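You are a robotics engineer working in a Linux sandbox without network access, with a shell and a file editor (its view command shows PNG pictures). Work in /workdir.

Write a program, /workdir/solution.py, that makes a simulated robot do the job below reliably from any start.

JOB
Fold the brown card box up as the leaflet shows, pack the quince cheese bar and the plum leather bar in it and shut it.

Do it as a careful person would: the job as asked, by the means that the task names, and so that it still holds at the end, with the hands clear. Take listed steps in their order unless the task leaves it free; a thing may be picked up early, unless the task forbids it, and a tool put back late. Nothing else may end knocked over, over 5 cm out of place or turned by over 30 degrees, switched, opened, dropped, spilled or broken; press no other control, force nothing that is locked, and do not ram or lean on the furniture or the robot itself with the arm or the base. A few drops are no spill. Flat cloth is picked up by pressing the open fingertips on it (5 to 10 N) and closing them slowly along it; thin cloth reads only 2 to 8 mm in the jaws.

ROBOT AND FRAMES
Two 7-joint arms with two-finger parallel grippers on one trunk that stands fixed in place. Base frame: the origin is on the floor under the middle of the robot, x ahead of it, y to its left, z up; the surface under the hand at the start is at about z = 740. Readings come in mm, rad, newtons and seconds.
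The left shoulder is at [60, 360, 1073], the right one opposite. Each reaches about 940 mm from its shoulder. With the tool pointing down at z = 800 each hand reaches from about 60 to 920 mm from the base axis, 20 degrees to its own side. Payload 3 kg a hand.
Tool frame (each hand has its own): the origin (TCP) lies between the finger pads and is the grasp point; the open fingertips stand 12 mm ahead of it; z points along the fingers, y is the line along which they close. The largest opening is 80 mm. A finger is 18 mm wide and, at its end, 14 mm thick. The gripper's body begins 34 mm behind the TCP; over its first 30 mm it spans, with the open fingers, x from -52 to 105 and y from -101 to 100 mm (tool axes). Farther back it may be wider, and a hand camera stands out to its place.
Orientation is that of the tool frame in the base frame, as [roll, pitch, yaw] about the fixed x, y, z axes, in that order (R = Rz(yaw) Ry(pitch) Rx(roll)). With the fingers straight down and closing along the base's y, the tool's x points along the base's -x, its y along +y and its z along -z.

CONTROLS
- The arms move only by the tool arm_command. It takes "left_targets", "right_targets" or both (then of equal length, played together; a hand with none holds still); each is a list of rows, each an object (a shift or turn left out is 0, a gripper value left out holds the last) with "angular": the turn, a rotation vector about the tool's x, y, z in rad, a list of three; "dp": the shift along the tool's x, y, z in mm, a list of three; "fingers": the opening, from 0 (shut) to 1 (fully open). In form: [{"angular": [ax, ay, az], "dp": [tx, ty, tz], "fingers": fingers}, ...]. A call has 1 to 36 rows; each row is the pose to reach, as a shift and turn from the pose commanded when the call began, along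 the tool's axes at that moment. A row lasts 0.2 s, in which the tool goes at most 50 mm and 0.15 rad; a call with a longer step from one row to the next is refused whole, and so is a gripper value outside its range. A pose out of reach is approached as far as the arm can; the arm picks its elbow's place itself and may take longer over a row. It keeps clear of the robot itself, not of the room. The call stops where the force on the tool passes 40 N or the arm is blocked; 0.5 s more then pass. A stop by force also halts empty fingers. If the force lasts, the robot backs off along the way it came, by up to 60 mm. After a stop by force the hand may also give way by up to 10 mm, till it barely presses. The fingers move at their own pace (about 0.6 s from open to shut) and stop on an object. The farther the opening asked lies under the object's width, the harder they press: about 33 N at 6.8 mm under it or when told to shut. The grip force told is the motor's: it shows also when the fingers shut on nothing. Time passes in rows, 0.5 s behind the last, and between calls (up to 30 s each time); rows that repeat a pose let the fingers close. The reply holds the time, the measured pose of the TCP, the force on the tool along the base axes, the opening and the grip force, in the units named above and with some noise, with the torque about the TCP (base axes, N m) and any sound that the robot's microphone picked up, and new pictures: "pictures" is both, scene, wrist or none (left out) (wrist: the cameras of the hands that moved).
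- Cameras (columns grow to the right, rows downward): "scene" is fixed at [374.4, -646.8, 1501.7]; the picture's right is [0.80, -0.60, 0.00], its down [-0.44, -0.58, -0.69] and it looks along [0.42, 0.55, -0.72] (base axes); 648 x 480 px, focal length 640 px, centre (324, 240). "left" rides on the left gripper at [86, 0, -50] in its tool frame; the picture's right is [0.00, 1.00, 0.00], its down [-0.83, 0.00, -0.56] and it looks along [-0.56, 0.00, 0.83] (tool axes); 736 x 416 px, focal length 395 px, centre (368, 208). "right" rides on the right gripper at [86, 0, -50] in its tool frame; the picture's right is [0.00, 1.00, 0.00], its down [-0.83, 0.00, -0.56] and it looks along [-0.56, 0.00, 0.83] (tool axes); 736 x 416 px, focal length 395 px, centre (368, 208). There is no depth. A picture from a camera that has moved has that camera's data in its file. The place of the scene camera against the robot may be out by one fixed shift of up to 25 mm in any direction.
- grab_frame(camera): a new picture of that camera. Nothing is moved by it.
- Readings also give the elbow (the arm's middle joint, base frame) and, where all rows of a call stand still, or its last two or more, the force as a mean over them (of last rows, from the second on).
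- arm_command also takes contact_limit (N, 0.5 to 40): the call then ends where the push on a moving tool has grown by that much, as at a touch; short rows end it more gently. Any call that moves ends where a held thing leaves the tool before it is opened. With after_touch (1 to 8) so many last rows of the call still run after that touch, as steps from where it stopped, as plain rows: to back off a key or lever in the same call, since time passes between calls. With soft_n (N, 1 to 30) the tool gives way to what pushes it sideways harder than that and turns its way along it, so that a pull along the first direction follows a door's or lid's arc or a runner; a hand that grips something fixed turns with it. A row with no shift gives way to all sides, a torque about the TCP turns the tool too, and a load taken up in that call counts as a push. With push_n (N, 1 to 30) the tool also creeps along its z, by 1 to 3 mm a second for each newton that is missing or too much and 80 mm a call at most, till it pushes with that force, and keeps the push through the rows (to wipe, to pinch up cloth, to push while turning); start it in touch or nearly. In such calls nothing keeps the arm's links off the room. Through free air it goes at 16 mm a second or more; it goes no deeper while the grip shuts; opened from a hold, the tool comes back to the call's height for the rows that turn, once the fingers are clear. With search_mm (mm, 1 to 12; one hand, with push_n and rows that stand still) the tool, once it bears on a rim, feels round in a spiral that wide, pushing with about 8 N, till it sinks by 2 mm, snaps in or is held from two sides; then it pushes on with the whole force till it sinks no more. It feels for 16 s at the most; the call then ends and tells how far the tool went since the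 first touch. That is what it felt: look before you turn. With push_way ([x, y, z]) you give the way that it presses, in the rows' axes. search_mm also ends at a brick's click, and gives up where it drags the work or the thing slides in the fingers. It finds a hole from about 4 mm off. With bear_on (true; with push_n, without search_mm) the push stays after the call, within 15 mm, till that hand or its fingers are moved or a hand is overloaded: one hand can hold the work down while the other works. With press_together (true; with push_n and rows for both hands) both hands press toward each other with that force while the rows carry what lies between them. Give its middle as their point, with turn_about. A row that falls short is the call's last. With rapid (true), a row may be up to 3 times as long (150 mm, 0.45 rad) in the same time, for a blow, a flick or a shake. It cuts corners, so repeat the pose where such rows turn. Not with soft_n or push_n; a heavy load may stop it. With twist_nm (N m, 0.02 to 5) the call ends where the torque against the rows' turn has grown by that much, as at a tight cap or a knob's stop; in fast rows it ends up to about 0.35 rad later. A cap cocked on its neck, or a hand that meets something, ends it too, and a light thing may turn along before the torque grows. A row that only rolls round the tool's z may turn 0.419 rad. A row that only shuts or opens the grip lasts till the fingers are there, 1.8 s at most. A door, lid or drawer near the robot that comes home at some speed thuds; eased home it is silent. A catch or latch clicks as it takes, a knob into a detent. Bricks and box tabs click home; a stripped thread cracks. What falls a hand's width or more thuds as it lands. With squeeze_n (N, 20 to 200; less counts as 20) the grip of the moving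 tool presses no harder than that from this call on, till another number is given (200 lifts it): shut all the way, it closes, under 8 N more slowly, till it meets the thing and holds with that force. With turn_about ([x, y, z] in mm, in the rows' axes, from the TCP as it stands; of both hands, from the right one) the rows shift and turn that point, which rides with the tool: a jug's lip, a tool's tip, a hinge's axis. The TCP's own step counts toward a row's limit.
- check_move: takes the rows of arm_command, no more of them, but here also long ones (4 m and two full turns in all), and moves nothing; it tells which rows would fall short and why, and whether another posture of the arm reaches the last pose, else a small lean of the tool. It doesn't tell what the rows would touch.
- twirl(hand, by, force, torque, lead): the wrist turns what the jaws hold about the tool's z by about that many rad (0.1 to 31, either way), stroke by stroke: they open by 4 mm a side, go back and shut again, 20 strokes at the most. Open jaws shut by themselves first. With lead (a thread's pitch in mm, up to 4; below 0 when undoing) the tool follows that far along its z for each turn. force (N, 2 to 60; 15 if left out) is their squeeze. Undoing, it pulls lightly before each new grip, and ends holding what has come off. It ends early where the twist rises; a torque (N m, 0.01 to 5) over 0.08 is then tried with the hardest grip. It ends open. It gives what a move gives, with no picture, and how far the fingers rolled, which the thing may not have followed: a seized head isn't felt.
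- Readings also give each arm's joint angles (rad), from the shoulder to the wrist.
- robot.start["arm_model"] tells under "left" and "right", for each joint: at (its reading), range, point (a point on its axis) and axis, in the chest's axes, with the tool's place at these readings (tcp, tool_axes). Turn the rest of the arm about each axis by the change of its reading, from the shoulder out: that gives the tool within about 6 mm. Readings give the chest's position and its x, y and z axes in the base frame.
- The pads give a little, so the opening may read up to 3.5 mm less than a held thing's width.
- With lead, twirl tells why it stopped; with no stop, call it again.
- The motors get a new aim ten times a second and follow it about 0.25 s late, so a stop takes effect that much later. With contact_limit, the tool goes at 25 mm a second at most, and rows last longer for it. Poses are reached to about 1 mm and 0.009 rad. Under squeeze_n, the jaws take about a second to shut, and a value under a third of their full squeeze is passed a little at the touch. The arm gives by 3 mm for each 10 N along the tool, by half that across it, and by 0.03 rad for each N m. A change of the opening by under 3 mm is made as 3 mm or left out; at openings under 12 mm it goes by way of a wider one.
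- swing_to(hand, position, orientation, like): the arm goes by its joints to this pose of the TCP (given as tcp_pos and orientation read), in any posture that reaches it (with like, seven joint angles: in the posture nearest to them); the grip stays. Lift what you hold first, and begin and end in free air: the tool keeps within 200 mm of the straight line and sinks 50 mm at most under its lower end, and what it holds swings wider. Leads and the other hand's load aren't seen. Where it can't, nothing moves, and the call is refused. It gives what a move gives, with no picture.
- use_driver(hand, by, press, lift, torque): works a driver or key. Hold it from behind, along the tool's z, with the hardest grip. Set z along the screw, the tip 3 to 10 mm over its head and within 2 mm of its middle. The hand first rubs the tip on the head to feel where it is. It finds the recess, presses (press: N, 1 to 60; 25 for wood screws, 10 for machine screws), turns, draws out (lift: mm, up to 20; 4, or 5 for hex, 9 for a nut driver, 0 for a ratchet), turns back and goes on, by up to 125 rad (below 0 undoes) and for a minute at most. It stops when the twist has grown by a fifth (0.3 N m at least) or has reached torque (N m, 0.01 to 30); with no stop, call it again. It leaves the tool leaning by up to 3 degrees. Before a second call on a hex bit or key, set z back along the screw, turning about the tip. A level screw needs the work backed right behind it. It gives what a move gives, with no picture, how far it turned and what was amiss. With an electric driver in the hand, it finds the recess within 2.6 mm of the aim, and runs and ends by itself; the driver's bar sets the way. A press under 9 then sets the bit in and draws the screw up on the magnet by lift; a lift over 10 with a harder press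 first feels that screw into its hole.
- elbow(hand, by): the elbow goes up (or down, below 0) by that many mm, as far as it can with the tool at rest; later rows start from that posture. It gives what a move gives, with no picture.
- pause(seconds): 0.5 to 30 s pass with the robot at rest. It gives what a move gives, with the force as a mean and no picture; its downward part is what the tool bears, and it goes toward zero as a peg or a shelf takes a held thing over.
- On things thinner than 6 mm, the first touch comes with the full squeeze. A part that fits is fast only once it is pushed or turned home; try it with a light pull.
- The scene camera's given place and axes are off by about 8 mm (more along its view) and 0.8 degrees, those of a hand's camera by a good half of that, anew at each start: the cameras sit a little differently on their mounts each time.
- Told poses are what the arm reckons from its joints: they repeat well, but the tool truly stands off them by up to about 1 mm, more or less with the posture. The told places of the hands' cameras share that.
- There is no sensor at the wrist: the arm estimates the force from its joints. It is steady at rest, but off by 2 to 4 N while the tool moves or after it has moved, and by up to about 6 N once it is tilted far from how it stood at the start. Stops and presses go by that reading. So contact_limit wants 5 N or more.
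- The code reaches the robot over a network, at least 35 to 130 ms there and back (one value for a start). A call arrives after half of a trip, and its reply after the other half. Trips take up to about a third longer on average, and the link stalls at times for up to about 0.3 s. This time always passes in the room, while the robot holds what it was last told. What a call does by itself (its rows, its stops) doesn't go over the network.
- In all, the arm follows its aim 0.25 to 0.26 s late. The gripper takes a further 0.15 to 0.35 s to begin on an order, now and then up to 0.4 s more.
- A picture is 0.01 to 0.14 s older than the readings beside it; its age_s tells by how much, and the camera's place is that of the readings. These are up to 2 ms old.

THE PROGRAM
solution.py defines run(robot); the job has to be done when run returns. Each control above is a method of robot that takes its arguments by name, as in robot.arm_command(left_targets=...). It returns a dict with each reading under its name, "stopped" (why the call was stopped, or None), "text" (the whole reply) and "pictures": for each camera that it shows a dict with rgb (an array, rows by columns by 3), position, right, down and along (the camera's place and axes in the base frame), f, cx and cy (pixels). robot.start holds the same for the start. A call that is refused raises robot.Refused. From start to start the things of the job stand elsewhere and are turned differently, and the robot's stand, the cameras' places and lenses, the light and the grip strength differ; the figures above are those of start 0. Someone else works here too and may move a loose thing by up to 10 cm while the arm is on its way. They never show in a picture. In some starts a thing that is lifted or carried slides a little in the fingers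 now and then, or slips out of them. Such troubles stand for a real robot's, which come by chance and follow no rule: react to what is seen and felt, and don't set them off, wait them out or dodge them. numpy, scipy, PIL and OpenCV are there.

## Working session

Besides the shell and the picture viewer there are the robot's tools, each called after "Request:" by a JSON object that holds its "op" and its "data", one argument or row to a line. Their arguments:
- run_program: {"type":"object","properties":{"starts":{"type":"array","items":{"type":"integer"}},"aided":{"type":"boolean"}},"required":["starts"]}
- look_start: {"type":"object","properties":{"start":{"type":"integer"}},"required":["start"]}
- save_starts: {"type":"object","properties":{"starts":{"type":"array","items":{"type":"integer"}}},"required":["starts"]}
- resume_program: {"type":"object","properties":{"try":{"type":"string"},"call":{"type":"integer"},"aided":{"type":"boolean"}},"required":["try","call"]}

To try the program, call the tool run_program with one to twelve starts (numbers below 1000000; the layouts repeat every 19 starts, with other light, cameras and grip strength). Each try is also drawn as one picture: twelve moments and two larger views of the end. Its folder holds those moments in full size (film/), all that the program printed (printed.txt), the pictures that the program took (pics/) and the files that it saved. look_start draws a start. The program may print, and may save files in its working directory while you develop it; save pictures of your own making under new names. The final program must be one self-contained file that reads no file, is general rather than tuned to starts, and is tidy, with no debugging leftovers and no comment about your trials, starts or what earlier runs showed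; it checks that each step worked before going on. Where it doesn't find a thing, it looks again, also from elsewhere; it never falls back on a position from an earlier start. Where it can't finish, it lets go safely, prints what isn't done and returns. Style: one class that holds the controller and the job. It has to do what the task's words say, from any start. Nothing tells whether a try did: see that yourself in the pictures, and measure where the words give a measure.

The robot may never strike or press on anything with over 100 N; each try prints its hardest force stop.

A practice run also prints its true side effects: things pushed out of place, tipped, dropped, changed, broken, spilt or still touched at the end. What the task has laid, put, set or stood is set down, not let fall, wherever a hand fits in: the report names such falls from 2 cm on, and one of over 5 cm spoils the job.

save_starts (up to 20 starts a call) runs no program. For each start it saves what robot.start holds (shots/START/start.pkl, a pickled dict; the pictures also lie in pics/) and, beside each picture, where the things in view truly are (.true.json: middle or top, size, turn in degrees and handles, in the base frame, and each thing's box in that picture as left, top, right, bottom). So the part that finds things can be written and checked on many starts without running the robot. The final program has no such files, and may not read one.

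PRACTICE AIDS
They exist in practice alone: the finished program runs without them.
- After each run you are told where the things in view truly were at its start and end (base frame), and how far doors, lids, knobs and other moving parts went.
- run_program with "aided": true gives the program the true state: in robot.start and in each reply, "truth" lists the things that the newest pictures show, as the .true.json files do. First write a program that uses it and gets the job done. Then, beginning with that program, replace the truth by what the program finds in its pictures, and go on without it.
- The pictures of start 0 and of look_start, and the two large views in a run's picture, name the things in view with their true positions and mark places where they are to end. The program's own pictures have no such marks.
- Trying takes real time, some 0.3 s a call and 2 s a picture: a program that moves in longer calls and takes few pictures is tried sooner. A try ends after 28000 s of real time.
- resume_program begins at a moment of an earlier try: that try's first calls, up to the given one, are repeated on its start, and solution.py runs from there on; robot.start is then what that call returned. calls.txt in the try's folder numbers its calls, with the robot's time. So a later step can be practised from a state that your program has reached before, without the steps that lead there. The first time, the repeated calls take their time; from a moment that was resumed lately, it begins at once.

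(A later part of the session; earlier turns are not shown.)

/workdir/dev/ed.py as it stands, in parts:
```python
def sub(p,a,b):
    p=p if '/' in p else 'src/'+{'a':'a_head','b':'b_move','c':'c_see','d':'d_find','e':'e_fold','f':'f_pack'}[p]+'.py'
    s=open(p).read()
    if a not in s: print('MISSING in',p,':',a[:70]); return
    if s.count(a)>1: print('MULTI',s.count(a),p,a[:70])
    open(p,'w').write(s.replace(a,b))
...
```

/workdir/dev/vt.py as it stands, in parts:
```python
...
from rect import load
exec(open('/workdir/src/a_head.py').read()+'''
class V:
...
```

```bash
cd /workdir && cat src/b_move.py src/c_see.py
```

```text
class BoxPacker:
    def __init__(self, robot):
        self.robot, self.reply = robot, robot.start
        self.aim = {hand: self.measured(hand) for hand in SIDE}
        self.state = {}         # the box's x, y and yaw, its creases' angles, the cameras' mounting errors
        self.card_warmth = {hand: .11 for hand in SIDE}
        self.edge = self.table_end = None
        self.bars = {}          # x, y and yaw of each bar when it was last seen
        self.clicks = 0

    # ------------------------------------------------------------------ moving

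    def measured(self, hand):
        return (vec(*self.reply[hand + '_tcp_pos']),
                Rotation.from_euler('xyz', self.reply[hand + '_orientation']).as_matrix())

    def opening(self, hand):
        return self.reply[hand + '_opening']

    def wait(self, seconds):
        self.reply = self.robot.pause(seconds=seconds)

    def move(self, hand, *poses, stride=45, jolts=0, **options):
        """Takes the hand through these poses in straight lines, going on after so many jolts of snapping card."""
        rows, (start, start_turn) = [], self.aim[hand]
        for position, turn, opening in poses:
            swing = Rotation.from_matrix(start_turn.T @ turn).as_rotvec()
            count = math.ceil(max(np.linalg.norm(position - start) / stride, np.linalg.norm(swing) / .145, 1))
            rows += [(start + (position - start) * k / count,
                      start_turn @ Rotation.from_rotvec(swing * k / count).as_matrix(), opening)
                     for k in range(1, count + 1)]
            start, start_turn = position, turn
        for first in range(0, len(rows), 36):
            if stopped := self.send(hand, rows[first:first + 36], options):
                row = re.search(r'row (\d+)', stopped)
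                jolts -= 'left the tool' not in stopped
                if jolts < 0 or not row or 'squeeze_n' in options:
                    raise Hitch(f'the {hand} hand was stopped: {stopped}')
                return self.move(hand, *rows[min(first + int(row[1]), len(rows)) - 1:], stride=stride, jolts=jolts, **options)
        if np.linalg.norm(self.measured(hand)[0] - start) > 12:
            self.aim[hand] = self.measured(hand)
            raise Hitch(f'the {hand} hand fell short')

    def send(self, hand, rows, options):
        """One call of the arm; tells why it was stopped. A stop makes both hands slack, so the other bears on again."""
        start, start_turn = self.aim[hand]
        targets = [{'dp': (start_turn.T @ (position - start)).tolist(),
                    'angular': Rotation.from_matrix(start_turn.T @ turn).as_rotvec().tolist(),
                    **({} if opening is None else {'fingers': min(max(opening / 80, 0), 1)})}
                   for position, turn, opening in rows]
        try:
            self.reply = self.robot.arm_command(**{hand + '_targets': targets}, **options)
        except self.robot.Refused as refusal:
            raise Hitch(f'a move of the {hand} hand was refused: {refusal}')
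        self.clicks += self.reply['text'].count('click')
        stopped, other = self.reply['stopped'], OTHER[hand]
        if stopped:
            bearing, self.aim = self.aim[other], {each: self.measured(each) for each in SIDE}
            if 2 < math.dist(bearing[0], self.aim[other][0]) < 8:
                self.move(other, (*bearing, None), stride=3)
        elif 'out of reach' in self.reply['text']:
            self.aim[hand] = self.measured(hand)
            raise OutOfReach(f'the {hand} arm could not follow')
        else:
            self.aim[hand] = rows[-1][:2]
        return stopped

    @staticmethod
    def lean_and_heading(hand, turn):
        """Splits a tool orientation; the heading is counted within the range of that hand's wrist."""
        axis = np.cross(-Z, turn[:, 2])
        size = np.linalg.norm(axis)
        lean = axis / max(size, 1e-9) * math.atan2(size, -turn[2, 2])
        x = Rotation.from_rotvec(-lean).apply(turn[:, 0])
        middle = -65 * SIDE[hand]
        return lean, wrap(math.degrees(math.atan2(-x[1], -x[0])) - middle) + middle

    def over(self, hand, pose, clear):
        """The way to a pose: up to that height over the table, across, and down."""
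        (start, start_turn), (end, end_turn, opening) = self.aim[hand], pose
        start, end = (vec(*p[:2], max(p[2], TABLE + clear)) for p in (start, end))
        (lean, heading), (end_lean, end_heading) = (self.lean_and_heading(hand, t) for t in (start_turn, end_turn))
        swing = np.linalg.norm(end_lean - lean) + math.radians(abs(end_heading - heading))
        count = math.ceil(max(np.linalg.norm(end - start) / 44, swing / .14, 1))
        way = [(start, start_turn, None)]
        for t in np.linspace(0, 1, count + 1)[1:]:
            turn = Rotation.from_rotvec(lean + (end_lean - lean) * t).as_matrix()
            way.append((start + (end - start) * t, turn @ spin(Z, heading + (end_heading - heading) * t) @ DOWN, opening))
        return way + [pose]

    def hover(self, hand, position, camera_side):
        """Brings the open hand to rest, pointing down, high over the table, with the arm in a plain posture."""
        pose = position, axes(-Z, camera_side), 80
        here, turn = self.aim[hand]
        if np.linalg.norm(here - position) < 12 and abs(turn - pose[1]).max() < .06 and self.opening(hand) > 78:
            return
        plain = False
        for _ in range(20):
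            try:
                self.move(hand, *self.over(hand, pose, 170), pose)
                joints = self.reply[hand + '_joint angles']
                plain = abs(joints[2]) < .9 and abs(joints[4]) < .6
                break
            except OutOfReach:
                if self.aim[hand][0][2] > TABLE + 160:
                    break
        else:
            raise Stuck(f'the {hand} arm cannot rise')
        if not plain:
            self.swing(hand, *pose[:2])
        self.aim[hand] = self.measured(hand)

    def swing(self, hand, position, turn):
        """Goes to a pose by the joints, which unwinds them."""
        line = self.reach(hand, position)
        shoulder = -SIDE[hand] * math.atan2(line[1], line[0])
        wrist = shoulder + SIDE[hand] * math.radians(self.lean_and_heading(hand, turn)[1])
        try:
            self.reply = self.robot.swing_to(hand=hand, position=position.tolist(), like=[shoulder, .2, 0, 2, 0, .9, wrist],
                                             orientation=Rotation.from_matrix(turn).as_euler('xyz').tolist())
        except self.robot.Refused as refusal:
            print(f'A swing of the {hand} arm was refused:', refusal)

    def rest(self, hand):
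        self.hover(hand, vec(600, 420 * SIDE[hand], TABLE + 260), Y * SIDE[hand])

    def raised(self, hand, by, opening=None):
        position, turn = self.aim[hand]
        return position + Z * by, turn, opening

    def withdraw(self, first='left'):
        """One hand after the other lets go and draws back along its fingers."""
        for hand in (first, OTHER[first]):
            position, turn = self.aim[hand]
            if position[2] < TABLE + 220:
                try:
                    if self.reply[hand + '_finger_force'] > 3:
                        self.move(hand, *[(position, turn, max(self.opening(hand) + 6, 40))] * 3)
                    self.move(hand, (position - (60 if turn[2, 2] < -.25 else 22) * turn[:, 2], turn, None))
                except Hitch as trouble:
                    print('While letting go,', trouble)

    def press(self, hand, pose, clear):
        """Comes down on the card, gently, with a pose that lies a few mm inside it."""
        self.move(hand, *self.over(hand, (pose[0] + 13 * Z, *pose[1:]), clear))
        self.move(hand, pose, pose, stride=3)

    def pinch(self, hand, pose, thickness=3):
        """Shuts the fingers at this pose and makes sure that they hold card."""
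        self.move(hand, (*pose[:2], 0), squeeze_n=200)
        self.check_pinch(hand, thickness)

    def check_pinch(self, hand, thickness=3):
        if not -2 < self.opening(hand) - thickness < 3:
            raise Hitch(f'the {hand} hand has no hold of the card')

    @staticmethod
    def reach(hand, point):
        """The level line from that hand's shoulder to a point."""
        return vec(point[0] - 60, point[1] - 360 * SIDE[hand], 0)

    # ------------------------------------------------------------------ poses on the box

    def at(self, point, fingers, camera_side, opening=None, panel='base', angles=None):
        """The pose with the fingertips at a point of a panel, all given as on the flat blank."""
        turn, shift = unfold({key: self.state[key] for key in ('x', 'y', 'yaw')} | (angles or {}))[panel]
        tool = turn @ axes(fingers, camera_side)
        return shift + turn @ vec(*point) - 12 * tool[:, 2], tool, opening

    def own_end(self, hand):
        """1 if the box's front is on that hand's side, -1 if its lid is."""
        return SIDE[hand] * (1 if cos(self.state['yaw']) > 0 else -1)

    def near_side(self):
        """The sign of the box's x on the side next to the robot."""
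        return -self.own_end('left')

    # ------------------------------------------------------------------ seeing

    def picture(self, hand):
        return self.prepared(hand, self.robot.grab_frame(camera=hand)['pictures'][hand])

    def prepared(self, hand, shot):
        """A picture with its warmth (red against blue) and the part that no gripper hides."""
        rgb = cv2.GaussianBlur(np.asarray(shot['rgb'], np.float32), (0, 0), .7)
        view = dict(shot, hand=hand, rgb=rgb, warmth=(rgb[..., 0] - rgb[..., 2]) / (rgb.sum(2) + 25))
        rows, columns = np.indices(rgb.shape[:2])
        aside, opening = abs(columns - shot['cx']), self.reply[hand + '_opening']
        seen = (rows < 300) | (aside < 1.7 * opening - 30) | (aside > 2 * opening + 80 + (rows - 300))
        seen = seen.astype(np.float32)
        position, turn = self.measured(OTHER[hand])
        parts = [(0, 0, -10, 12), (0, 40, -15, 22), (0, -40, -15, 22), (86, 0, -55, 32), (45, 0, -80, 32)]
        parts += [(0, y, -70, 48) for y in (-70, -35, 0, 35, 70)] + [(0, 0, -z, 70) for z in (140, 200, 260)]
        for *centre, radius in parts:
            pixel, depth = self.project(view, position + turn @ centre, depth=True)
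            if depth > radius:
                cv2.circle(seen, tuple(map(int, pixel)), int(shot['f'] * radius / depth), 0, -1)
        view['seen'] = seen
        return view

    def camera(self, view, state=None):
        """Place and axes of a view's camera, corrected for how it sits on its hand and how the arm leans."""
        told = np.column_stack([view['right'], view['down'], view['along']])
        errors = vec(*[(state or self.state).get((view['hand'], k), 0) for k in range(8)])
        return view['position'] + told @ errors[:3], spin(vec(*errors[6:], 0), 1) @ told @ spin(errors[3:6], 1)

    def project(self, view, points, state=None, depth=False):
        position, turn = self.camera(view, state)
        local = (points - position) @ turn
        pixels = view['f'] * local[..., :2] / np.maximum(local[..., 2:], 20) + (view['cx'] - .5, view['cy'] - .5)
        return (pixels, local[..., 2]) if depth else pixels

    def on_level(self, view, pixels, height):
        """The points at this height over the table that these pixels show."""
        position, turn = self.camera(view)
        flat = (np.asarray(pixels, float) - (view['cx'] - .5, view['cy'] - .5)) / view['f']
        rays = np.concatenate([flat, np.ones_like(flat[..., :1])], -1) @ turn.T
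        return position + rays * (TABLE + height - position[2]) / rays[..., 2:]

    def from_above(self, view, image, xs, ys, height):
        """The image redrawn on a level grid."""
        grid = np.stack(np.meshgrid(xs, ys, [TABLE + height], indexing='ij'), -1)[:, :, 0]
        return sample(image, self.project(view, grid))

    def card(self, view):
        """From 0 where there is no card to 1 where there is."""
        return np.clip((view['warmth'] - self.card_warmth[view['hand']]) / .05 + 1.7, 0, 1).astype(np.float32)

    def faces(self, state):
        """The outlines of the card's lower face, its middle and its upper face."""
        return [np.c_[PANELS[name][3], np.full(len(PANELS[name][3]), z)] @ turn.T + shift
                for name, (turn, shift) in unfold(state).items() for z in (0, 1.5, 3)]

    def silhouette(self, view, state):
        mask = np.zeros(view['seen'].shape, np.float32)
        faces = self.faces(state)
        pixels = np.round(16 * self.project(view, np.concatenate(faces), state)).astype(np.int32)
        for face in np.split(pixels, np.cumsum([len(face) for face in faces])[:-1]):
            cv2.fillPoly(mask, [face], 1, shift=4)
        return mask

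    def contour(self, view, state):
        """The rim samples that lie on the silhouette: panel numbers, flat points, outward normals."""
        mask = self.silhouette(view, state)
        low, high, ahead = (self.project(view, carried(state, RIM_PANEL, RIM_POINT + step), state)
                            for step in (0, 3 * Z, RIM_WAY))
        along = ahead - low
        length = np.linalg.norm(along, axis=1, keepdims=True)
        found = []
        for sign in (-1, 1):
            normal = sign * along[:, ::-1] * (1, -1) / np.maximum(length, 1e-6)
            upper = (((high - low) * normal).sum(1) > 0)[:, None]
            line = np.where(upper, high, low)[:, None] + normal[:, None] * vec(2, 4, 6, -4)[:, None]
            keep = (sample(mask, line[:, :3]).max(1) < .3) & (sample(view['seen'], line).min(1) > .99)
            keep &= length[:, 0] > .25
            found.append((RIM_PANEL[keep], (RIM_POINT + upper * 3 * Z)[keep], normal[keep]))
        return [np.concatenate(part) for part in zip(*found)]

    def edge_offsets(self, view, pixels, normals, reach):
        """How far out from each pixel the card ends; nan where it does not within reach."""
        steps = np.arange(-reach - 3, reach + 4)
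        line = pixels[:, None] + normals[:, None] * steps[:, None]
        card, seen = sample(self.card(view), line), sample(view['seen'], line)
        drop = card[:, :-6] + card[:, 1:-5] + card[:, 2:-4] - card[:, 4:-2] - card[:, 5:-1] - card[:, 6:]
        drop *= (seen[:, :-6] > .99) & (seen[:, 6:] > .99)
        best = (drop * (1 - .5 * (steps[3:-3] / (reach + 1)) ** 2)).argmax(1)
        rows = np.arange(len(best))
        near = card[rows[:, None], best[:, None] + np.arange(1, 6)]
        return np.where(drop[rows, best] > 1.8, steps[best + 3] + near.sum(1) - 2.5, np.nan)

    def fit(self, views, state, spread, reaches=(16, 10, 6, 4, 3, 3)):
        """Draws the model's silhouette onto the card's edges; gives it with the share that fits.

        spread names the values that may change, each with how far it is likely to be off.
        """
        start, state, share = state, dict(state), 0
        prior = np.diag(1 / vec(*spread.values()) ** 2)
        for reach in reaches:
            slopes, offsets = [], []
            for view in views:
                numbers, points, normals = self.contour(view, state)
                if len(numbers) < 25:
                    return state, 0
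                trials = [state] + [{**state, key: state.get(key, 0) + .1} for key in spread]
                pixels, *nudged = [self.project(view, carried(t, numbers, points), t) for t in trials]
                slopes.append(np.column_stack([((p - pixels) * normals).sum(1) / .1 for p in nudged]))
                offsets.append(self.edge_offsets(view, pixels, normals, reach))
            slopes, offsets = np.concatenate(slopes), np.concatenate(offsets)
            found = np.isfinite(offsets)
            slopes, offsets = slopes[found], offsets[found]
            drift = vec(*[state.get(key, 0) - start.get(key, 0) for key in spread])
            change = np.zeros(len(spread))
            for scale in (reach, reach / 2, reach / 4):
                weights = .3 / (1 + ((offsets - slopes @ change) / scale) ** 2) ** 2
                change = np.linalg.solve((slopes.T * weights) @ slopes + prior,
                                         (slopes.T * weights) @ offsets - prior @ drift)
            state.update({key: state.get(key, 0) + step for key, step in zip(spread, change)})
            share = (abs(offsets - slopes @ change) < 1.5).sum() / len(found)
        return state, share

    def search(self, view, state):
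        """The place and turn at which the box, folded as it is, covers the most card in the view."""
        cell, half = 4, 90
        xs, ys = np.arange(0, 1500, cell), np.arange(-1000, 800, cell)
        votes = self.from_above(view, (2 * self.card(view) - 1) * view['seen'], xs, ys, 3)
        votes[xs > 1100] = 0
        eye = self.camera(view)[0]
        best = -np.inf, state
        for yaw in range(0, 360, 3):
            shape = np.zeros((2 * half + 1, 2 * half + 1), np.float32)
            for face in self.faces({**state, 'yaw': yaw})[2::3]:
                level = eye + (face - eye) * (TABLE + 3 - eye[2]) / np.minimum(face[:, 2:] - eye[2], -50)
                corners = (level[:, 1::-1] - (state['y'], state['x'])) / cell + half
                cv2.fillPoly(shape, [np.round(corners).astype(np.int32)], 1)
            _, score, _, (column, row) = cv2.minMaxLoc(cv2.matchTemplate(votes, shape, cv2.TM_CCORR))
            if score > best[0]:
                best = score, {**state, 'x': float(xs[row + half]), 'y': float(ys[column + half]), 'yaw': yaw}
        return best[1]

    def sweep(self, view, state, loose):
        """The state with those of these creases' angles that cover the most card."""
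        votes = (2 * self.card(view) - 1) * view['seen']
        return max((state | dict(zip(loose, angles)) for angles in itertools.product(*loose.values())),
                   key=lambda trial: float((self.silhouette(view, trial) * votes).sum()))
```

```bash
cd /workdir && cat src/d_find.py src/e_fold.py
```

```text
    def locate(self, view, loose):
        """The state that fits the view best, with the share of the outline that fits.

        loose names the creases whose angles are open, each with the angles to try.
        """
        def settle(state):
            spread = {'x': 8, 'y': 8, 'yaw': 3} | {name: 1.5 for name in PANELS if abs(state.get(name, 0)) > 2}
            state = self.fit([view], state, spread | dict.fromkeys(loose, 1.5), (16, 10, 6))[0]
            return self.fit([view], self.sweep(view, state, loose), spread | dict.fromkeys(loose, 8), (8, 5, 4, 3, 3))

        found = [settle(self.state), settle(self.sweep(view, self.state, loose))]
        if all(share < .8 for _, share in found):
            found.append(settle(self.search(view, self.state)))
        state, share = max(found, key=lambda pair: pair[1])
        return self.state | {key: state[key] for key in ('x', 'y', 'yaw', *loose)}, share

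    def look(self, hand, back, loose=None, across=0, height=230, aside=False):
        """Finds the box with the camera standing `back` from its middle: on that hand's side, or on the robot's."""
        for _ in range(6):
            side, other = (self.near_side() * X, Y) if aside else (self.own_end(hand) * Y, X)
            position, turn, _ = self.at(side * (back - 86) + other * across + Z * (height - 12), -Z, side)
            line = self.reach(hand, position)
            self.hover(hand, position - unit(line) * max(0, np.linalg.norm(line) - 770), turn[:, 0])
            view = self.picture(hand)
            state, share = self.locate(view, loose or {})
            moved = math.hypot(state['x'] - self.state['x'], state['y'] - self.state['y'])
            moved += 3 * abs(wrap(state['yaw'] - self.state['yaw']))
            if share > .65:
                self.state = state
                if moved < 30:
                    return view
            else:
                height, back = min(height + 60, 380), back + 50
        raise Stuck('the box cannot be made out')

    def ear_angle(self, view, ear):
        """An ear stands against other card, so its angle is read from the shading at its cut rim."""
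        grey = np.log(view['rgb'].sum(2) + 25)
        rim = RIM_PANEL == list(PANELS).index(ear)
        rim &= (abs(RIM_POINT[:, 0]) > 100) & (abs(RIM_POINT[:, 1]) > 95)

        def contrast(angle):
            pixels, ahead = (self.project(view, carried(self.state | {ear: angle}, RIM_PANEL[rim],
                                                        RIM_POINT[rim] + 1.5 * Z + step)) for step in (0, RIM_WAY[rim]))
            along = (ahead - pixels) / np.linalg.norm(ahead - pixels, axis=1, keepdims=True)
            line = pixels[:, None] + (along[:, ::-1] * (1, -1))[:, None] * np.arange(-4, 5)[:, None]
            steps = abs(np.diff(sample(grey, line), axis=1)).sum(1)
            return np.sqrt(steps * sample(view['seen'], line).min(1)).mean()

        return max(np.arange(-24, 120.), key=contrast)

    def survey(self, first_y, least):
        """Finds the flat blank and the table's edges; the blank's views also calibrate both cameras."""
        self.rest('left')
        self.hover('right', vec(540, first_y, TABLE + 330), -X)
        views = [self.picture('right')]
        middle = self.on_level(views[0], (views[0]['cx'], views[0]['cy']), 0)
        self.state = self.search(views[0], {'x': middle[0], 'y': middle[1]})
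        y = min(max(self.state['y'], -350), -80)
        for hand, position, side in (('right', (670, y + 130), Y), ('right', (670, y - 250), -Y),
                                     ('left', (660, y + 190), Y), ('left', (560, y + 170), -X)):
            if hand == 'left':
                self.rest('right')
            self.hover(hand, vec(*position, TABLE + 290), side)
            views.append(self.picture(hand))
        spread = {'x': 20, 'y': 20, 'yaw': 5}
        spread |= {(hand, k): error for hand in SIDE for k, error in enumerate((4, 4, 4, .5, .5, .5, .3, .3))}
        state = self.fit(views, self.state, spread, (24, 20, 16, 10, 6))[0]
        for hand in SIDE:
            self.card_warmth[hand] = np.median(np.concatenate(
                [view['warmth'][self.silhouette(view, state) * view['seen'] > 0] for view in views if view['hand'] == hand]))
        self.state = self.fit(views, state, spread, (10, 6, 4, 3, 3))[0]
        if min(self.fit([view], self.state, {'x': 1e-3}, (3,))[1] for view in views) < least:
            raise Hitch('the views of the blank do not agree')
        self.hover('left', vec(580, 230, TABLE + 330), -X)
        views.append(self.picture('left'))
        self.edge = self.table_edge(views[1:4], np.arange(700, 400., -1), np.arange(-600, 200., 4), 0)
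        self.table_end = self.table_edge(views[-1:], np.arange(self.edge + 20, self.edge + 330, 4), np.arange(250, 650.), 1)
        for name in BARS:
            sightings = [bar for view in views if (bar := self.spot_bar(view, name))]
            if sightings:
                self.bars[name] = min(sightings, key=lambda bar: bar['misfit'])

    def table_edge(self, views, xs, ys, axis):
        """Where the blue top ends, going along the grid's xs (axis 0) or ys (axis 1)."""
        votes = 0
        for view in views:
            clear = view['seen'] * (1 - cv2.dilate(self.silhouette(view, self.state), np.ones((9, 9))))
            blue = (view['warmth'] < self.card_warmth[view['hand']] - .165).astype(np.float32)
            clear, blue = (np.moveaxis(self.from_above(view, image, xs, ys, 0), axis, 0) for image in (clear, blue))
            votes = votes + (clear[:-8] * clear[8:] * blue[:-8] * (1 - blue[8:])).sum(1)
        return float((xs, ys)[axis][4 + np.convolve(votes, np.ones(7), 'same').argmax()])

    def spot_bar(self, view, name):
        """Fits a bar's outline to the patch of its colour; misfit tells how well, in pixels."""
        red, green, blue = np.moveaxis(view['rgb'], 2, 0)
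        if name == BARS[0]:
            colour = (view['warmth'] > self.card_warmth[view['hand']] + .055) & (green > .68 * red)
        else:
            colour = (red + blue) / 2 - green > .05 * (red + green + blue + 25)
        colour = cv2.morphologyEx((colour & (view['seen'] > 0)).astype(np.uint8), cv2.MORPH_OPEN, np.ones((3, 3)))
        colour = cv2.morphologyEx(colour, cv2.MORPH_CLOSE, np.ones((7, 7)))
        ways = vec(*[(cos(a), sin(a)) for a in range(0, 360, 5)])
        corners = vec(*[(x, y, z) for x in (-54, 54) for y in (-23, 23) for z in (1.5, 18.5)])
        found = []
        for outline in cv2.findContours(colour, cv2.RETR_EXTERNAL, cv2.CHAIN_APPROX_NONE)[0]:
            hull = cv2.convexHull(outline)[:, 0]
            (x, y), size, yaw = cv2.minAreaRect(self.on_level(view, hull, 12)[:, :2].astype(np.float32))
            if not (1500 < size[0] * size[1] < 14000 and self.edge < x < self.edge + 520 and y < self.table_end):
                continue

            def misses(bar):
                pixels = self.project(view, corners @ spin(Z, bar[2]).T + vec(bar[0], bar[1], TABLE + 1))
                return (pixels @ ways.T).max(0) - (hull @ ways.T).max(0) - .5

            result = least_squares(misses, (x, y, yaw + 90 * (size[1] > size[0])), loss='soft_l1')
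            found.append(dict(zip(('x', 'y', 'yaw'), result.x), misfit=result.fun.std()))
        return min(found, key=lambda bar: bar['misfit'], default=None)

    def find_bar(self, name):
        """Looks at a bar from close by, searching the table where it is not at its last place."""
        places = [(self.edge + dx, y) for y in (250, 50, -150) for dx in (100, 300)]
        for _ in range(10):
            last = self.bars.pop(name, None)
            if not last and not places:
                break
            target = vec(*((last['x'], last['y']) if last else places.pop(0)), 0)
            hand = 'left' if np.linalg.norm(self.reach('left', target)) < 900 else 'right'
            line = self.reach(hand, target)
            if SIDE[hand] * (target[1] - self.aim[OTHER[hand]][0][1]) < 280:
                self.rest(OTHER[hand])
            back = max(50 if last else 90, np.linalg.norm(line) - 750)
            self.hover(hand, target - unit(line) * back + Z * (TABLE + (210 if last else 320)), -line)
            bar = self.spot_bar(self.picture(hand), name)
            if bar:
                self.bars[name] = bar
                if math.dist(target[:2], (bar['x'], bar['y'])) < (50 if bar['misfit'] < 2.5 else 15):
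                    return bar
        raise Stuck(f'the {name} cannot be found')

    # ------------------------------------------------------------------ placing the box

    def standing_sides(self):
        return [s for s in (self.near_side(), -self.near_side()) if self.state.get(('side', s), 0) > 40]

    def is_at(self, inset, y, yaw, slack):
        """Whether the box may stay where it is; under its lid it cannot be taken by a side any more."""
        if self.lid_gap() < 100:
            return True
        askew = slack / 2 if self.state.get(('side', -1), 0) > 84 else slack
        return (abs(self.state['x'] - self.edge - inset) < slack and abs(self.state['y'] - y) < 25
                and abs(wrap(self.state['yaw'] - yaw)) < askew)

    def bring(self, hand, inset, y, yaw, _):
        """Takes the box to this distance from the table's edge, this y and this yaw (0 or -180)."""
        goal = {'x': self.edge + inset, 'y': y, 'yaw': yaw}
        if standing := self.standing_sides():
            self.carry(hand, standing, goal)
        else:
            self.drag(hand, goal)
        self.state.update(goal)

    def drag(self, hand, goal):
        """Slides the flat blank under the open fingertips. They slip, and it turns only while it travels."""
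        start, turn, _ = self.at((0, -30, -4), -Z, self.own_end(hand) * Y)
        end = start + (vec(goal['x'], goal['y'] - 30, start[2]) - start) / .87
        angle, direct = wrap(goal['yaw'] - self.state['yaw']), np.linalg.norm(end - start)
        detour = np.clip(4 * abs(angle) - direct / 2, 0, 90)
        gone = np.cumsum([direct, detour, detour])
        self.press(hand, (start, turn, 80), 60)
        self.move(hand, *[(point, spin(Z, 2.2 * angle * share) @ turn, None)
                          for point, share in zip((end, end - detour * Y, end), gone / gone[-1])], stride=10)
        self.move(hand, self.raised(hand, 30))

    def carry(self, hand, standing, goal):
        """Slides the box by a side wall. In a half turn its short end passes on the far side."""
        turn = goal['yaw'] + 90 - wrap(self.state['yaw'] + 90)
        s, camera_side = standing[0], self.own_end(hand) * Y
        if abs(turn) > 50:
            s, camera_side = min(standing), -Y
        wall = 'side', s
        angle = self.state[wall]

        def pose(opening, height=24, angle=angle):
            return self.at((s * (91.5 + height), -50, 1.5), -s * X, camera_side, opening, wall, {wall: angle})

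        self.move(hand, *self.over(hand, pose(34, 75), 90), pose(34))
        self.pinch(hand, pose(0))
        grip, tool, _ = pose(0, angle=max(angle, min(angle + 7, 88)))
        pivot = self.at((0, -70, 0), -Z, Y)[0]
        self.state.update(goal)
        shift = self.at((0, -70, 0), -Z, Y)[0] - pivot
        way = [(grip, tool, 0)]
        for t in np.linspace(0, 1, 4 + int(abs(turn) / 8))[1:]:
            swung = spin(Z, turn * t)
            bulge = vec(-50, -35, 0) * abs(turn) / 180 * math.sqrt(abs(sin(180 * t))) + 2 * Z * (t < 1)
            way.append((pivot + shift * t + bulge + swung @ (grip - pivot), swung @ tool, 0))
        self.move(hand, *way, pose(0))
        self.move(hand, pose(34))
        self.move(hand, pose(34, 75))

    def hold(self, hand, y, top):
        """Presses the box onto the table at this y, where its card is that high."""
        self.look_unmoved(hand)
        self.press(hand, self.at((0, y, top - 5), -Z, self.own_end(hand) * Y, 50), 110)

    def look_unmoved(self, hand, back=215, slack=8):
        x, y, yaw = (self.state[key] for key in ('x', 'y', 'yaw'))
        view = self.look(hand, back)
        if math.hypot(self.state['x'] - x, self.state['y'] - y) > slack or abs(wrap(self.state['yaw'] - yaw)) > slack / 2:
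            raise Hitch('the box has moved')
        return view

    # ------------------------------------------------------------------ folding

    def bend_up(self, hand, name, y, grip):
        """Takes a side or wing that overhangs the table's edge and bends it up.

        The slanted grip and the dip on the way in keep the wrist clear of its limits.
        """
        _, hinge, out, _ = PANELS[name]
        aside = self.own_end(hand) * Y

        def pose(angle, opening, radius=grip):
            return self.at(hinge + y * Y + out * radius, aside * sin(12) - out * cos(12), aside, opening, name, {name: angle})

        self.move(hand, *self.over(hand, pose(90, 50, 90), 90), pose(55, 50, 75),
                  pose(8, 50, 60), pose(20, 50, 56), pose(20, 50))
        self.pinch(hand, pose(20, 0))
        self.move(hand, *[pose(angle, 0) for angle in np.linspace(20, 103, 14)[1:]], jolts=1)
        self.move(hand, *[pose(angle, 0) for angle in range(97, 61, -5)], pose(60, 40), pose(60, 40), pose(70, 60, 70), jolts=1)
        self.state[name] = 52

    def press_over(self, hand, name, y, most):
        """One finger pins the card while the other folds a bent side or wing far over, so that it stays up."""
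        _, hinge, out, outline = PANELS[name]
        width, start = abs(outline[-2][0] - hinge[0]), self.state[name]
        pin = min(78, 84 - width * cos(start))

        def fork(lean, opening, height=-8):
            span = 14 + opening / 2
            point = hinge + y * Y + out * (span * cos(lean) - pin) + Z * (1.5 + height + span * sin(lean))
            return self.at(point, out * sin(lean) - Z * cos(lean), self.own_end(hand) * Y, opening)

        def pushing(angle):
            """The outer finger's corner bears on the panel as far from the crease as a lean of 28 degrees allows."""
            radius = min(width - 8, (pin * sin(28) + 1.5) / max(sin(angle - 28), .1))
            x, z = pin + radius * cos(angle) + 1.5 * sin(angle), radius * sin(angle) - 1.5 * cos(angle) - 1.5
            return fork(math.degrees(math.atan2(z, x)), min(math.hypot(x, z) - 14, 80))

        closing = [pushing(angle) for angle in np.linspace(start - 15, most, 15)]
        self.move(hand, *self.over(hand, fork(10, 80, 55), 90), fork(10, 80, 3))
        self.move(hand, fork(10, 80, -2), fork(10, 80), fork(10, 80), *[pose for pose in closing for _ in range(2)])
        self.wait(6)
        self.move(hand, *closing[-3:1:-2], fork(17, 76, 5), fork(10, 76, 60))
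        self.state[name] = .59 * most
        if name[0] == 'side':
            self.state.update({('ear', name[1], e): min(0, 136 - most) for e in (-1, 1)})

    def open_ears(self, view, e):
        """The ears at that end that do not stand in yet."""
        ears = [('ear', s, e) for s in (self.near_side(), -self.near_side())]
        self.state.update({ear: self.ear_angle(view, ear) for ear in ears})
        return [ear for ear in ears if self.state[ear] < 78]

    def fold_ears(self, hand, e):
        self.hold(OTHER[hand], -180 if e > 0 else 170, 3)
        for ear in self.open_ears(self.look_unmoved(hand), e):
            s, start = ear[1], self.state[ear]

            def pose(angle, opening, up=0):
                return self.at((s * (119.5 + up), e * 125, 1.5), -s * X, e * Y, opening, ear, {('side', s): 88, ear: angle})

            self.move(hand, *self.over(hand, pose(start, 40, 40), 90), pose(start, 40))
            self.pinch(hand, pose(start, 0))
            self.move(hand, *[pose(angle, 0) for angle in np.arange(147, start, -8)[::-1]])
            self.wait(3)
            self.move(hand, *[pose(angle, 0) for angle in range(138, 89, -8)], pose(90, 30), pose(90, 30, 45))
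            self.state[ear] = 83
        self.move(OTHER[hand], self.raised(OTHER[hand], 60))

    def lift(self, hand, name, x, y, highest, rest):
        """Takes a flat panel by its end beside the table's edge, with the hand level, and swings it up."""
        out, camera_side = self.near_side() * X, self.own_end(hand) * Y
        tips = x * out + vec(0, y, 1.5)

        def pose(angle, opening, back=0):
            return self.at(tips + back * out, -out, camera_side, opening, name, {name: angle})

        way_in = [self.at(tips + 24 * out + up * Z, -out * sin(tilt) - Z * cos(tilt), camera_side, 36)
                  for tilt, up in ((0, 130), (45, 90), (80, 50))]
        self.move(hand, *self.over(hand, way_in[0], 130), *way_in[1:], pose(0, 36, 24), pose(0, 36, 24), pose(0, 36))
        self.pinch(hand, pose(0, 0))
        self.move(hand, *[pose(angle, 0) for angle in np.arange(highest, 0, -8)[::-1]])
        self.check_pinch(hand)
        self.wait(2)
        self.move(hand, *[pose(angle, 0) for angle in np.arange(rest, highest, 8)[::-1]], pose(rest, 20))
        self.move(hand, pose(rest, 20, 24), pose(rest, 20, 24), *way_in[::-1])
        self.state[name] = rest

    def crease_back(self):
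        """Tips the tray onto its back wall, which folds that wall up, and sets it down again."""
        hand, hinge = 'left', PANELS['back'][1]

        def pose(angle, opening, up=0):
            tipped = spin(X, angle)
            return self.at(hinge + tipped @ (vec(0, 83.2, 24 + up) - hinge), tipped @ -Z, self.near_side() * X, opening)

        self.move(hand, *self.over(hand, pose(0, 40, 50), 100), pose(0, 40))
        self.pinch(hand, pose(0, 0), thickness=9.5)
        arc = [pose(angle, 0) for angle in np.linspace(0, 92, 13)]
        self.move(hand, *arc[1:])
        self.wait(1)
        self.move(hand, *arc[-2::-1])
        self.move(hand, *[pose(0, 40)] * 3, pose(0, 40, 60))
        self.state['back'] = 30

    def lay_lid_down(self):
        """Presses the lid back onto the table, where its wings and its flap are folded."""
        start = self.state['back'] + 12

        def pose(angle, up):
            point = vec(0, -86.5 - 100 * cos(angle), 100 * sin(angle) + up)
            return self.at(point, -Z, Y, 50)

        self.hold('right', 83, 52)
        self.move('left', *self.over('left', pose(start, 20), 220))
        self.move('left', *[pose(angle, 5) for angle in np.linspace(start, 0, 8)], stride=8)
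        self.move('left', pose(0, -1), pose(0, -1), stride=3)
        self.wait(4)
        self.move('left', pose(0, 130))
        self.move('right', self.raised('right', 60))
        self.state['back'] = 0

    def jaws(self, corner, opening, lean):
        """The hand across the front wall, with the inner finger's pad corner at this y and z."""
        y, z = corner + vec(cos(lean), -sin(lean)) * opening / 2
        return self.at((0, y, z), vec(0, -sin(lean), -cos(lean)), self.near_side() * X, opening)

    def follow(self, *poses, stride=8):
        self.move('right', *poses, stride=stride, jolts=2)

    def close_front(self):
        """The left hand pins the bottom, reaching in between the back ears; the right rolls and locks the front wall."""
        self.clicks = 0
        self.look_unmoved('left')
        self.press('left', self.at((0, -74, 1), vec(0, sin(20), -cos(20)), -Y, 20), 100)
        self.look_unmoved('right')
        if self.state['front'] > 80:
            self.move('right', *self.over('right', self.jaws(vec(52, 70), 40, 0), 110))
            self.follow(self.jaws(vec(52, 14), 40, 0))
        else:
            self.roll_front()
        self.lock_front()
        self.follow(self.raised('right', 0, 40))
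        self.move('right', self.raised('right', 120))
        self.move('left', self.raised('left', 70))
        self.state.update(LOCKED if self.clicks else SPRUNG)

    def roll_front(self):
        """Pushes the front wall up and rolls it over the ears."""
        def knuckle(corner):
            return self.jaws(corner + 14 * vec(cos(20), -sin(20)), 50, 20)

        def on_front(angle, gap=0):
            """While the wall is low, its end rests on the finger's back and must not have to slide there."""
            end = vec(86.5 + gap, 1.5) + 99.8 * vec(cos(angle), sin(angle)) + 1.5 * vec(sin(angle), -cos(angle))
            return knuckle(end - 11.8 * vec(cos(max(angle, 70)), sin(max(angle, 70))))

        def on_inner(angle, radius):
            top = min(.8 * angle, 90)
            corner = vec(86.5, 49.6) + 6.6 * vec(-sin(top), cos(top))
            corner += radius * vec(-sin(angle), cos(angle)) + 1.5 * vec(cos(angle), sin(angle))
            lean = np.interp(angle, (100, 150), (20, 0))
            return knuckle(corner) if angle <= 70 else self.jaws(corner, min(50, (88 - corner[0]) / cos(lean)), lean)

        def straddle(angle, opening, out=0):
            """The outer finger's pad corner on the front wall, the inner finger over what has been rolled before."""
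            corner = vec(86.5, 1.5) + 42 * vec(cos(angle), sin(angle)) + 1.5 * vec(sin(angle), -cos(angle))
            return self.jaws(corner + out * vec(sin(40), cos(40)) - opening * vec(cos(40), -sin(40)), opening, 40)

        if self.state['top'] + self.state['inner'] < 55:
            self.move('right', *self.over('right', on_front(30, 30), 120), on_front(25, 22))
            self.follow(*[on_front(angle) for angle in np.linspace(25, 90, 11)], stride=12)
            self.follow(*[on_inner(*point) for point in ((10, 36), (20, 36), (30, 36), (45, 36), (60, 37), (70, 38),
                                                         (80, 34), (90, 34))])
        else:
            start = max(self.state['front'] - 10, 38)
            self.move('right', *self.over('right', straddle(start, 80, 50), 130), straddle(start, 80))
            self.follow(*[straddle(angle, 80) for angle in np.linspace(start, 90, 7)])
            self.follow(*[straddle(90, opening) for opening in (72, 64, 56, 48, 48)])
        for stage in (((100, 35), (110, 37), (120, 39), (130, 42), (135, 43), (140, 44), (144, 44), (148, 44)),
                      ((157, 40), (165, 38))):
            self.follow(*[on_inner(*point) for point in stage])

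    def lock_front(self):
        """Squeezes the rolled wall flat, rocking to ease its tabs along, and bears on it with the palm till both click."""
        def around(lean, width, opening, z=14):
            return *self.jaws(vec(88, z) - width * vec(cos(lean), -sin(lean)), width, lean)[:2], opening

        for z in (3, 1, 1, -1, -1, -3):
            for lean, width in ((0, 18), (4, 16), (8, 14), (12, 12), (6, 11), (0, 10)):
                self.follow(around(lean, min(width, self.opening('right') + .5), 0), stride=45)
                if self.clicks > 1:
                    return
            if self.opening('right') < 12.5:
                self.follow(around(0, 10, 13))
                self.follow(around(0, 10, 13, z), stride=3)
                if self.clicks > 1:
                    return
                self.follow(around(0, 10, 13), stride=45)
```

```bash
cd /workdir && cat dev/hook.py; ls dev; ls runs | tail -12; cat dev/mk.py; cat dev/x1.py; cat dev/x2.py
```

```text
# ---- development only
import pickle, traceback
NAMES = {'front wall': 'front', 'wall top': 'top', 'inner wall': 'inner', 'back wall': 'back', 'lid': 'lid', 'lid flap': 'flap'}
for _w, _s in (('right', -1), ('left', 1)):
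    NAMES.update({_w + ' side': ('side', _s), _w + ' lid wing': ('wing', _s), _w + ' front ear': ('ear', _s, 1), _w + ' back ear': ('ear', _s, -1)})
def short(k): return k if isinstance(k, str) else k[0][0] + ''.join('+' if v > 0 else '-' for v in k[1:])
class Spy:
    def __init__(s, robot):
        s.robot = robot; s.start = robot.start; s.Refused = robot.Refused; s.T = {}; s.n = 0; s.log = []; s.note(robot.start)
    def note(s, r):
        for t in r.get('truth') or []: s.T[t['name'].replace('brown card box ', '')] = t
    def __getattr__(s, name):
        def call(**kw):
            r = getattr(s.robot, name)(**kw); s.n += 1; s.note(r)
            if name == 'grab_frame': return r
            if name == 'swing_to': s.say('  !! %d swing %s' % (s.n, kw['hand']), True)
            for l in r['text'].split('\n'):
                if any(w in l for w in ('reach', 'heard', 'stopped')): s.say('  !! %d %s' % (s.n, l[:170]), True)
            s.say('    c%d t%.0f ' % (s.n, r['time_s']) + ' '.join('%s%s o%.1f F%s q%.1f/%.1f/%.1f' % (h[0], np.round(r[h + '_tcp_pos']).astype(int).tolist(), r[h + '_opening'], np.round(r[h + '_ft_force']).astype(int).tolist(), *[r[h + '_joint angles'][k] for k in (2, 4, 5)]) for h in SIDE if h + '_targets' in kw or kw.get('hand') == h)
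                  + ' ' + ' '.join('%s=%.1f' % (short(NAMES[k]), t['now']) for k, t in s.T.items() if k in NAMES and abs(t['now']) > 1.5) + (' box%s' % (s.T['brown card box']['centre'] + [s.T['brown card box']['yaw']]) if 'brown card box' in s.T else ''))
            return r
        return call
    def say(s, text, loud=False):
        open('trace.txt', 'a').write(text + '\n')
        if loud: open('loud.txt', 'a').write(text + '\n')
class Dev(BoxPacker):
    HELP = False
    def truth(self):
        T = self.robot.T
        if 'brown card box' not in T: return None
        b = T['brown card box']; st = {'x': b['centre'][0], 'y': b['centre'][1], 'yaw': wrap(b['yaw'] - 180)}
        st.update({v: T[k]['now'] for k, v in NAMES.items() if k in T})
        return st
    def picture(self, hand):
        view = super().picture(hand)
        self.robot.log.append({'n': self.robot.n, 'hand': hand, 'position': view['position'], 'state': dict(self.state), 'truth': self.truth(), 'warmth': dict(self.card_warmth), 'edge': (self.edge, self.table_end),
                               'reply': {k: v for k, v in self.reply.items() if k not in ('pictures', 'text', 'truth')}, 'bars': {n: self.robot.T.get(n) for n in BARS}, 'stack': [f.name for f in traceback.extract_stack()[-6:-1]]})
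        return view
    def locate(self, view, loose):
        state, share = super().locate(view, loose)
        self.robot.log[-1].update(loose=loose, result=dict(state), share=share)
        t = self.truth()
        msg = '  look %d %s t%.0f sh%.2f (%.0f %.0f %.1f) ' % (self.robot.n, view['hand'][0], self.reply['time_s'], share, state['x'] - self.edge, state['y'], wrap(state['yaw'])) + ' '.join('%s=%.0f' % (short(k), state[k]) for k in loose)
        if t is None: self.robot.say(msg, share < .8); return state, share
        err = {k: wrap(state.get(k, 0) - t[k]) for k in ('x', 'y', 'yaw', *loose) if k in t}
        bad = share < .66 or any(abs(v) > (3.5 if k in ('x', 'y') else 2 if k == 'yaw' else 6) for k, v in err.items())
        self.robot.say(msg + ' err ' + ' '.join('%s%.1f' % (short(k), v) for k, v in err.items()) + (' BAD' if bad else ''), bad)
        if bad and self.HELP:
            self.robot.say('     truth ' + ' '.join('%s=%.0f' % (short(k), v) for k, v in t.items() if abs(v) > 2))
            return {**state, **{k: (v if abs(v) > 3 or k in ('x', 'y', 'yaw') else 0) for k, v in t.items()}}, 1
        return state, share
    def ear_angle(self, view, ear):
        a = super().ear_angle(view, ear); t = self.truth()
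        self.robot.log[-1].setdefault('ears', []).append(ear)
        if t is None or ear not in t: self.robot.say('  ear %s %.0f' % (short(ear), a)); return a
        self.robot.say('  ear %s %.0f true %.1f' % (short(ear), a, t[ear]), abs(a - t[ear]) > 4)
        return t[ear] if self.HELP else a
    def find_bar(self, name):
        bar = super().find_bar(name); t = self.robot.T.get(name)
        err = (bar['x'] - t['centre'][0], bar['y'] - t['centre'][1], wrap(bar['yaw'] - t['yaw'], 180)) if t else (0, 0, 0)
        self.robot.say('  bar %d %s (%.0f %.0f %.0f) misfit %.1f err %.1f %.1f %.1f' % (self.robot.n, name[0], bar['x'], bar['y'], bar['yaw'], bar['misfit'], *err), max(map(abs, err)) > 3.5)
        return bar
    def survey(self, *a):
        super().survey(*a); t = self.truth() or self.state
        self.robot.say('survey t%.0f edge %.0f end %.0f err %.1f %.1f %.1f' % (self.reply['time_s'], self.edge, self.table_end, *[wrap(self.state[k] - t[k]) for k in ('x', 'y', 'yaw')]), True)
    def step(self, lack, *a):
        n = self.robot.n
        super().step(lack, *a); t = self.truth() or self.state
        new = {k: round(v) for k, v in t.items() if k in PANELS}; old = getattr(self, 'shown', {}); self.shown = new
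        self.robot.say('ok c%d t%.0f %s | ' % (self.robot.n, self.reply['time_s'], lack.replace(' is not', '').replace(' does not', '').replace('the ', '')) + ' '.join('%s=%d' % (short(k), v) for k, v in new.items() if abs(v - old.get(k, 0)) > 2), True)
        self.keep()
    def keep(self):
        pickle.dump(self.robot.log, open('log.pkl', 'wb'))
        self.marks = getattr(self, 'marks', {}); self.marks[self.robot.n] = {k: getattr(self, k) for k in ('state', 'card_warmth', 'edge', 'table_end', 'bars', 'aim')}
        self.marks[self.robot.n] = pickle.loads(pickle.dumps(self.marks[self.robot.n]))
        pickle.dump(self.marks, open('marks.pkl', 'wb'))
def run(robot):
    j = Dev(Spy(robot))
    try: j.work()
    finally: j.keep()
_marks.py
base.py
close.py
col.py
dry.py
e1.py
e2.py
e3.py
e4.py
ed.py
edges.py
geo.py
hook.py
job.py
jq.py
kin.py
lay.py
lid.py
lv.py
mk.py
mont.py
rect.py
t1.py
tr.py
vt.py
x1.py
x2.py
x3.py
051_start1048
051_start1069
051_start1089
051_start1115
051_start1135
051_start1152
051_start1176
051_start1180
051_start1201
051_start406
052_start1176
053_start1176
"""mk.py RUN:MARK ... -> dev/_marks.py with the controller's memory at these marks"""
import sys,pickle,base64,glob
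M=[]
for a in sys.argv[1:]:
    run,n=a.split(':'); d=f'/workdir/runs/{run.replace("_","_start")}'
    m=pickle.load(open(d+'/marks.pkl','rb'))[int(n)]
    t=[float(l.split()[1]) for l in open(d+'/calls.txt') if l.split()[0]==n][0]
    M.append((t,m)); print(a,t)
open('/workdir/dev/_marks.py','w').write(f'''
import base64
MARKS = pickle.loads(base64.b64decode({base64.b64encode(pickle.dumps(M))!r}))
def resumed(robot):
    j = Dev(Spy(robot))
    m = min(MARKS, key=lambda m: abs(m[0] - robot.start['time_s']) + sum(np.linalg.norm(m[1]['aim'][h][0] - j.aim[h][0]) for h in SIDE))[1]
    for k in ('state', 'card_warmth', 'edge', 'table_end', 'bars'): setattr(j, k, m[k])
    return j
''')

def run(robot):
    j = Dev(Spy(robot)); hand = 'right'
    j.rest('left')
    for tilt, level in ((0, None), (0, 5), (12, None), (12, 5), (12, -5)):
        for y, q3 in ((-135, 0), (-185, -.4), (-185, -.8), (-150, .4)):
            j.state = {'x': 608, 'y': y, 'yaw': 0}; name = 'side', -1
            _, hinge, out, _ = PANELS[name]; aside = -Y
            def pose(angle, opening, radius=22):
                return j.at(hinge + out * radius, aside * sin(tilt) - out * cos(tilt), aside, opening, name, {name: angle})
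            p, t = vec(578, y - 104, 970), axes(-Z, -Y)
            try:
                j.hover(hand, p, -Y)
                line = j.reach(hand, p); sh = math.atan2(line[1], line[0])
                j.reply = j.robot.swing_to(hand=hand, position=p.tolist(), like=[sh - .8 * q3, .2, q3, 2, 0, .9, sh - math.radians(j.lean_and_heading(hand, t)[1])], orientation=Rotation.from_matrix(t).as_euler('xyz').tolist())
                j.aim[hand] = j.measured(hand); q0 = j.reply['right_joint angles']; t0 = j.reply['time_s']
                way = [pose(55, 50, 75)] + ([] if level is None else [pose(level, 50, 62)]) + [pose(20, 50, 58)]
                j.move(hand, *j.over(hand, pose(90, 50, 90), 90), *way)
                print(tilt, level, y, 'q3 %.1f' % q0[2], '->', np.round(j.reply['right_joint angles'], 1).tolist(), 't %.1f' % (j.reply['time_s'] - t0))
            except Hitch as e: print(tilt, level, y, q3, e, j.reply['text'][:0], np.round(j.reply['right_joint angles'], 1).tolist())
            try: j.move(hand, pose(55, 50, 75), pose(90, 50, 110))
            except Hitch as e: print('  back', e)
def run(robot):
    j = resumed(robot)
    if robot.start['time_s'] > 470: j.state.update(SPRUNG)
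    try:
        loose = {'front': range(15, 94, 3), 'top': (0, 50), 'inner': (0, 28, 55)}
        j.step('the front wall is not locked', ('right', 215, loose),
                  lambda _: j.state['front'] > 80 and j.clicks, (66, -60, -180, 12), j.close_front)
    except (Hitch, Stuck) as e: print(e)
    finally: j.keep()
```

```bash
cd /workdir && python3 - <<'E'
exec(open('dev/ed.py').read())
sub('a',"        self.clicks = 0","        self.clicks = 0") if False else None
s=open('src/b_move.py').read()
print('clicks' in s, open('src/a_head.py').read()[-200:])
E
grep -n "self.clicks = 0" src/*.py
```

```text
True """A move or a grip did not go as planned; the step is tried again."""


class OutOfReach(Hitch):
    """The arm could not follow a move."""


class Stuck(Exception):
    """The job cannot go on."""


src/b_move.py:10:        self.clicks = 0
src/e_fold.py:206:        self.clicks = 0
```

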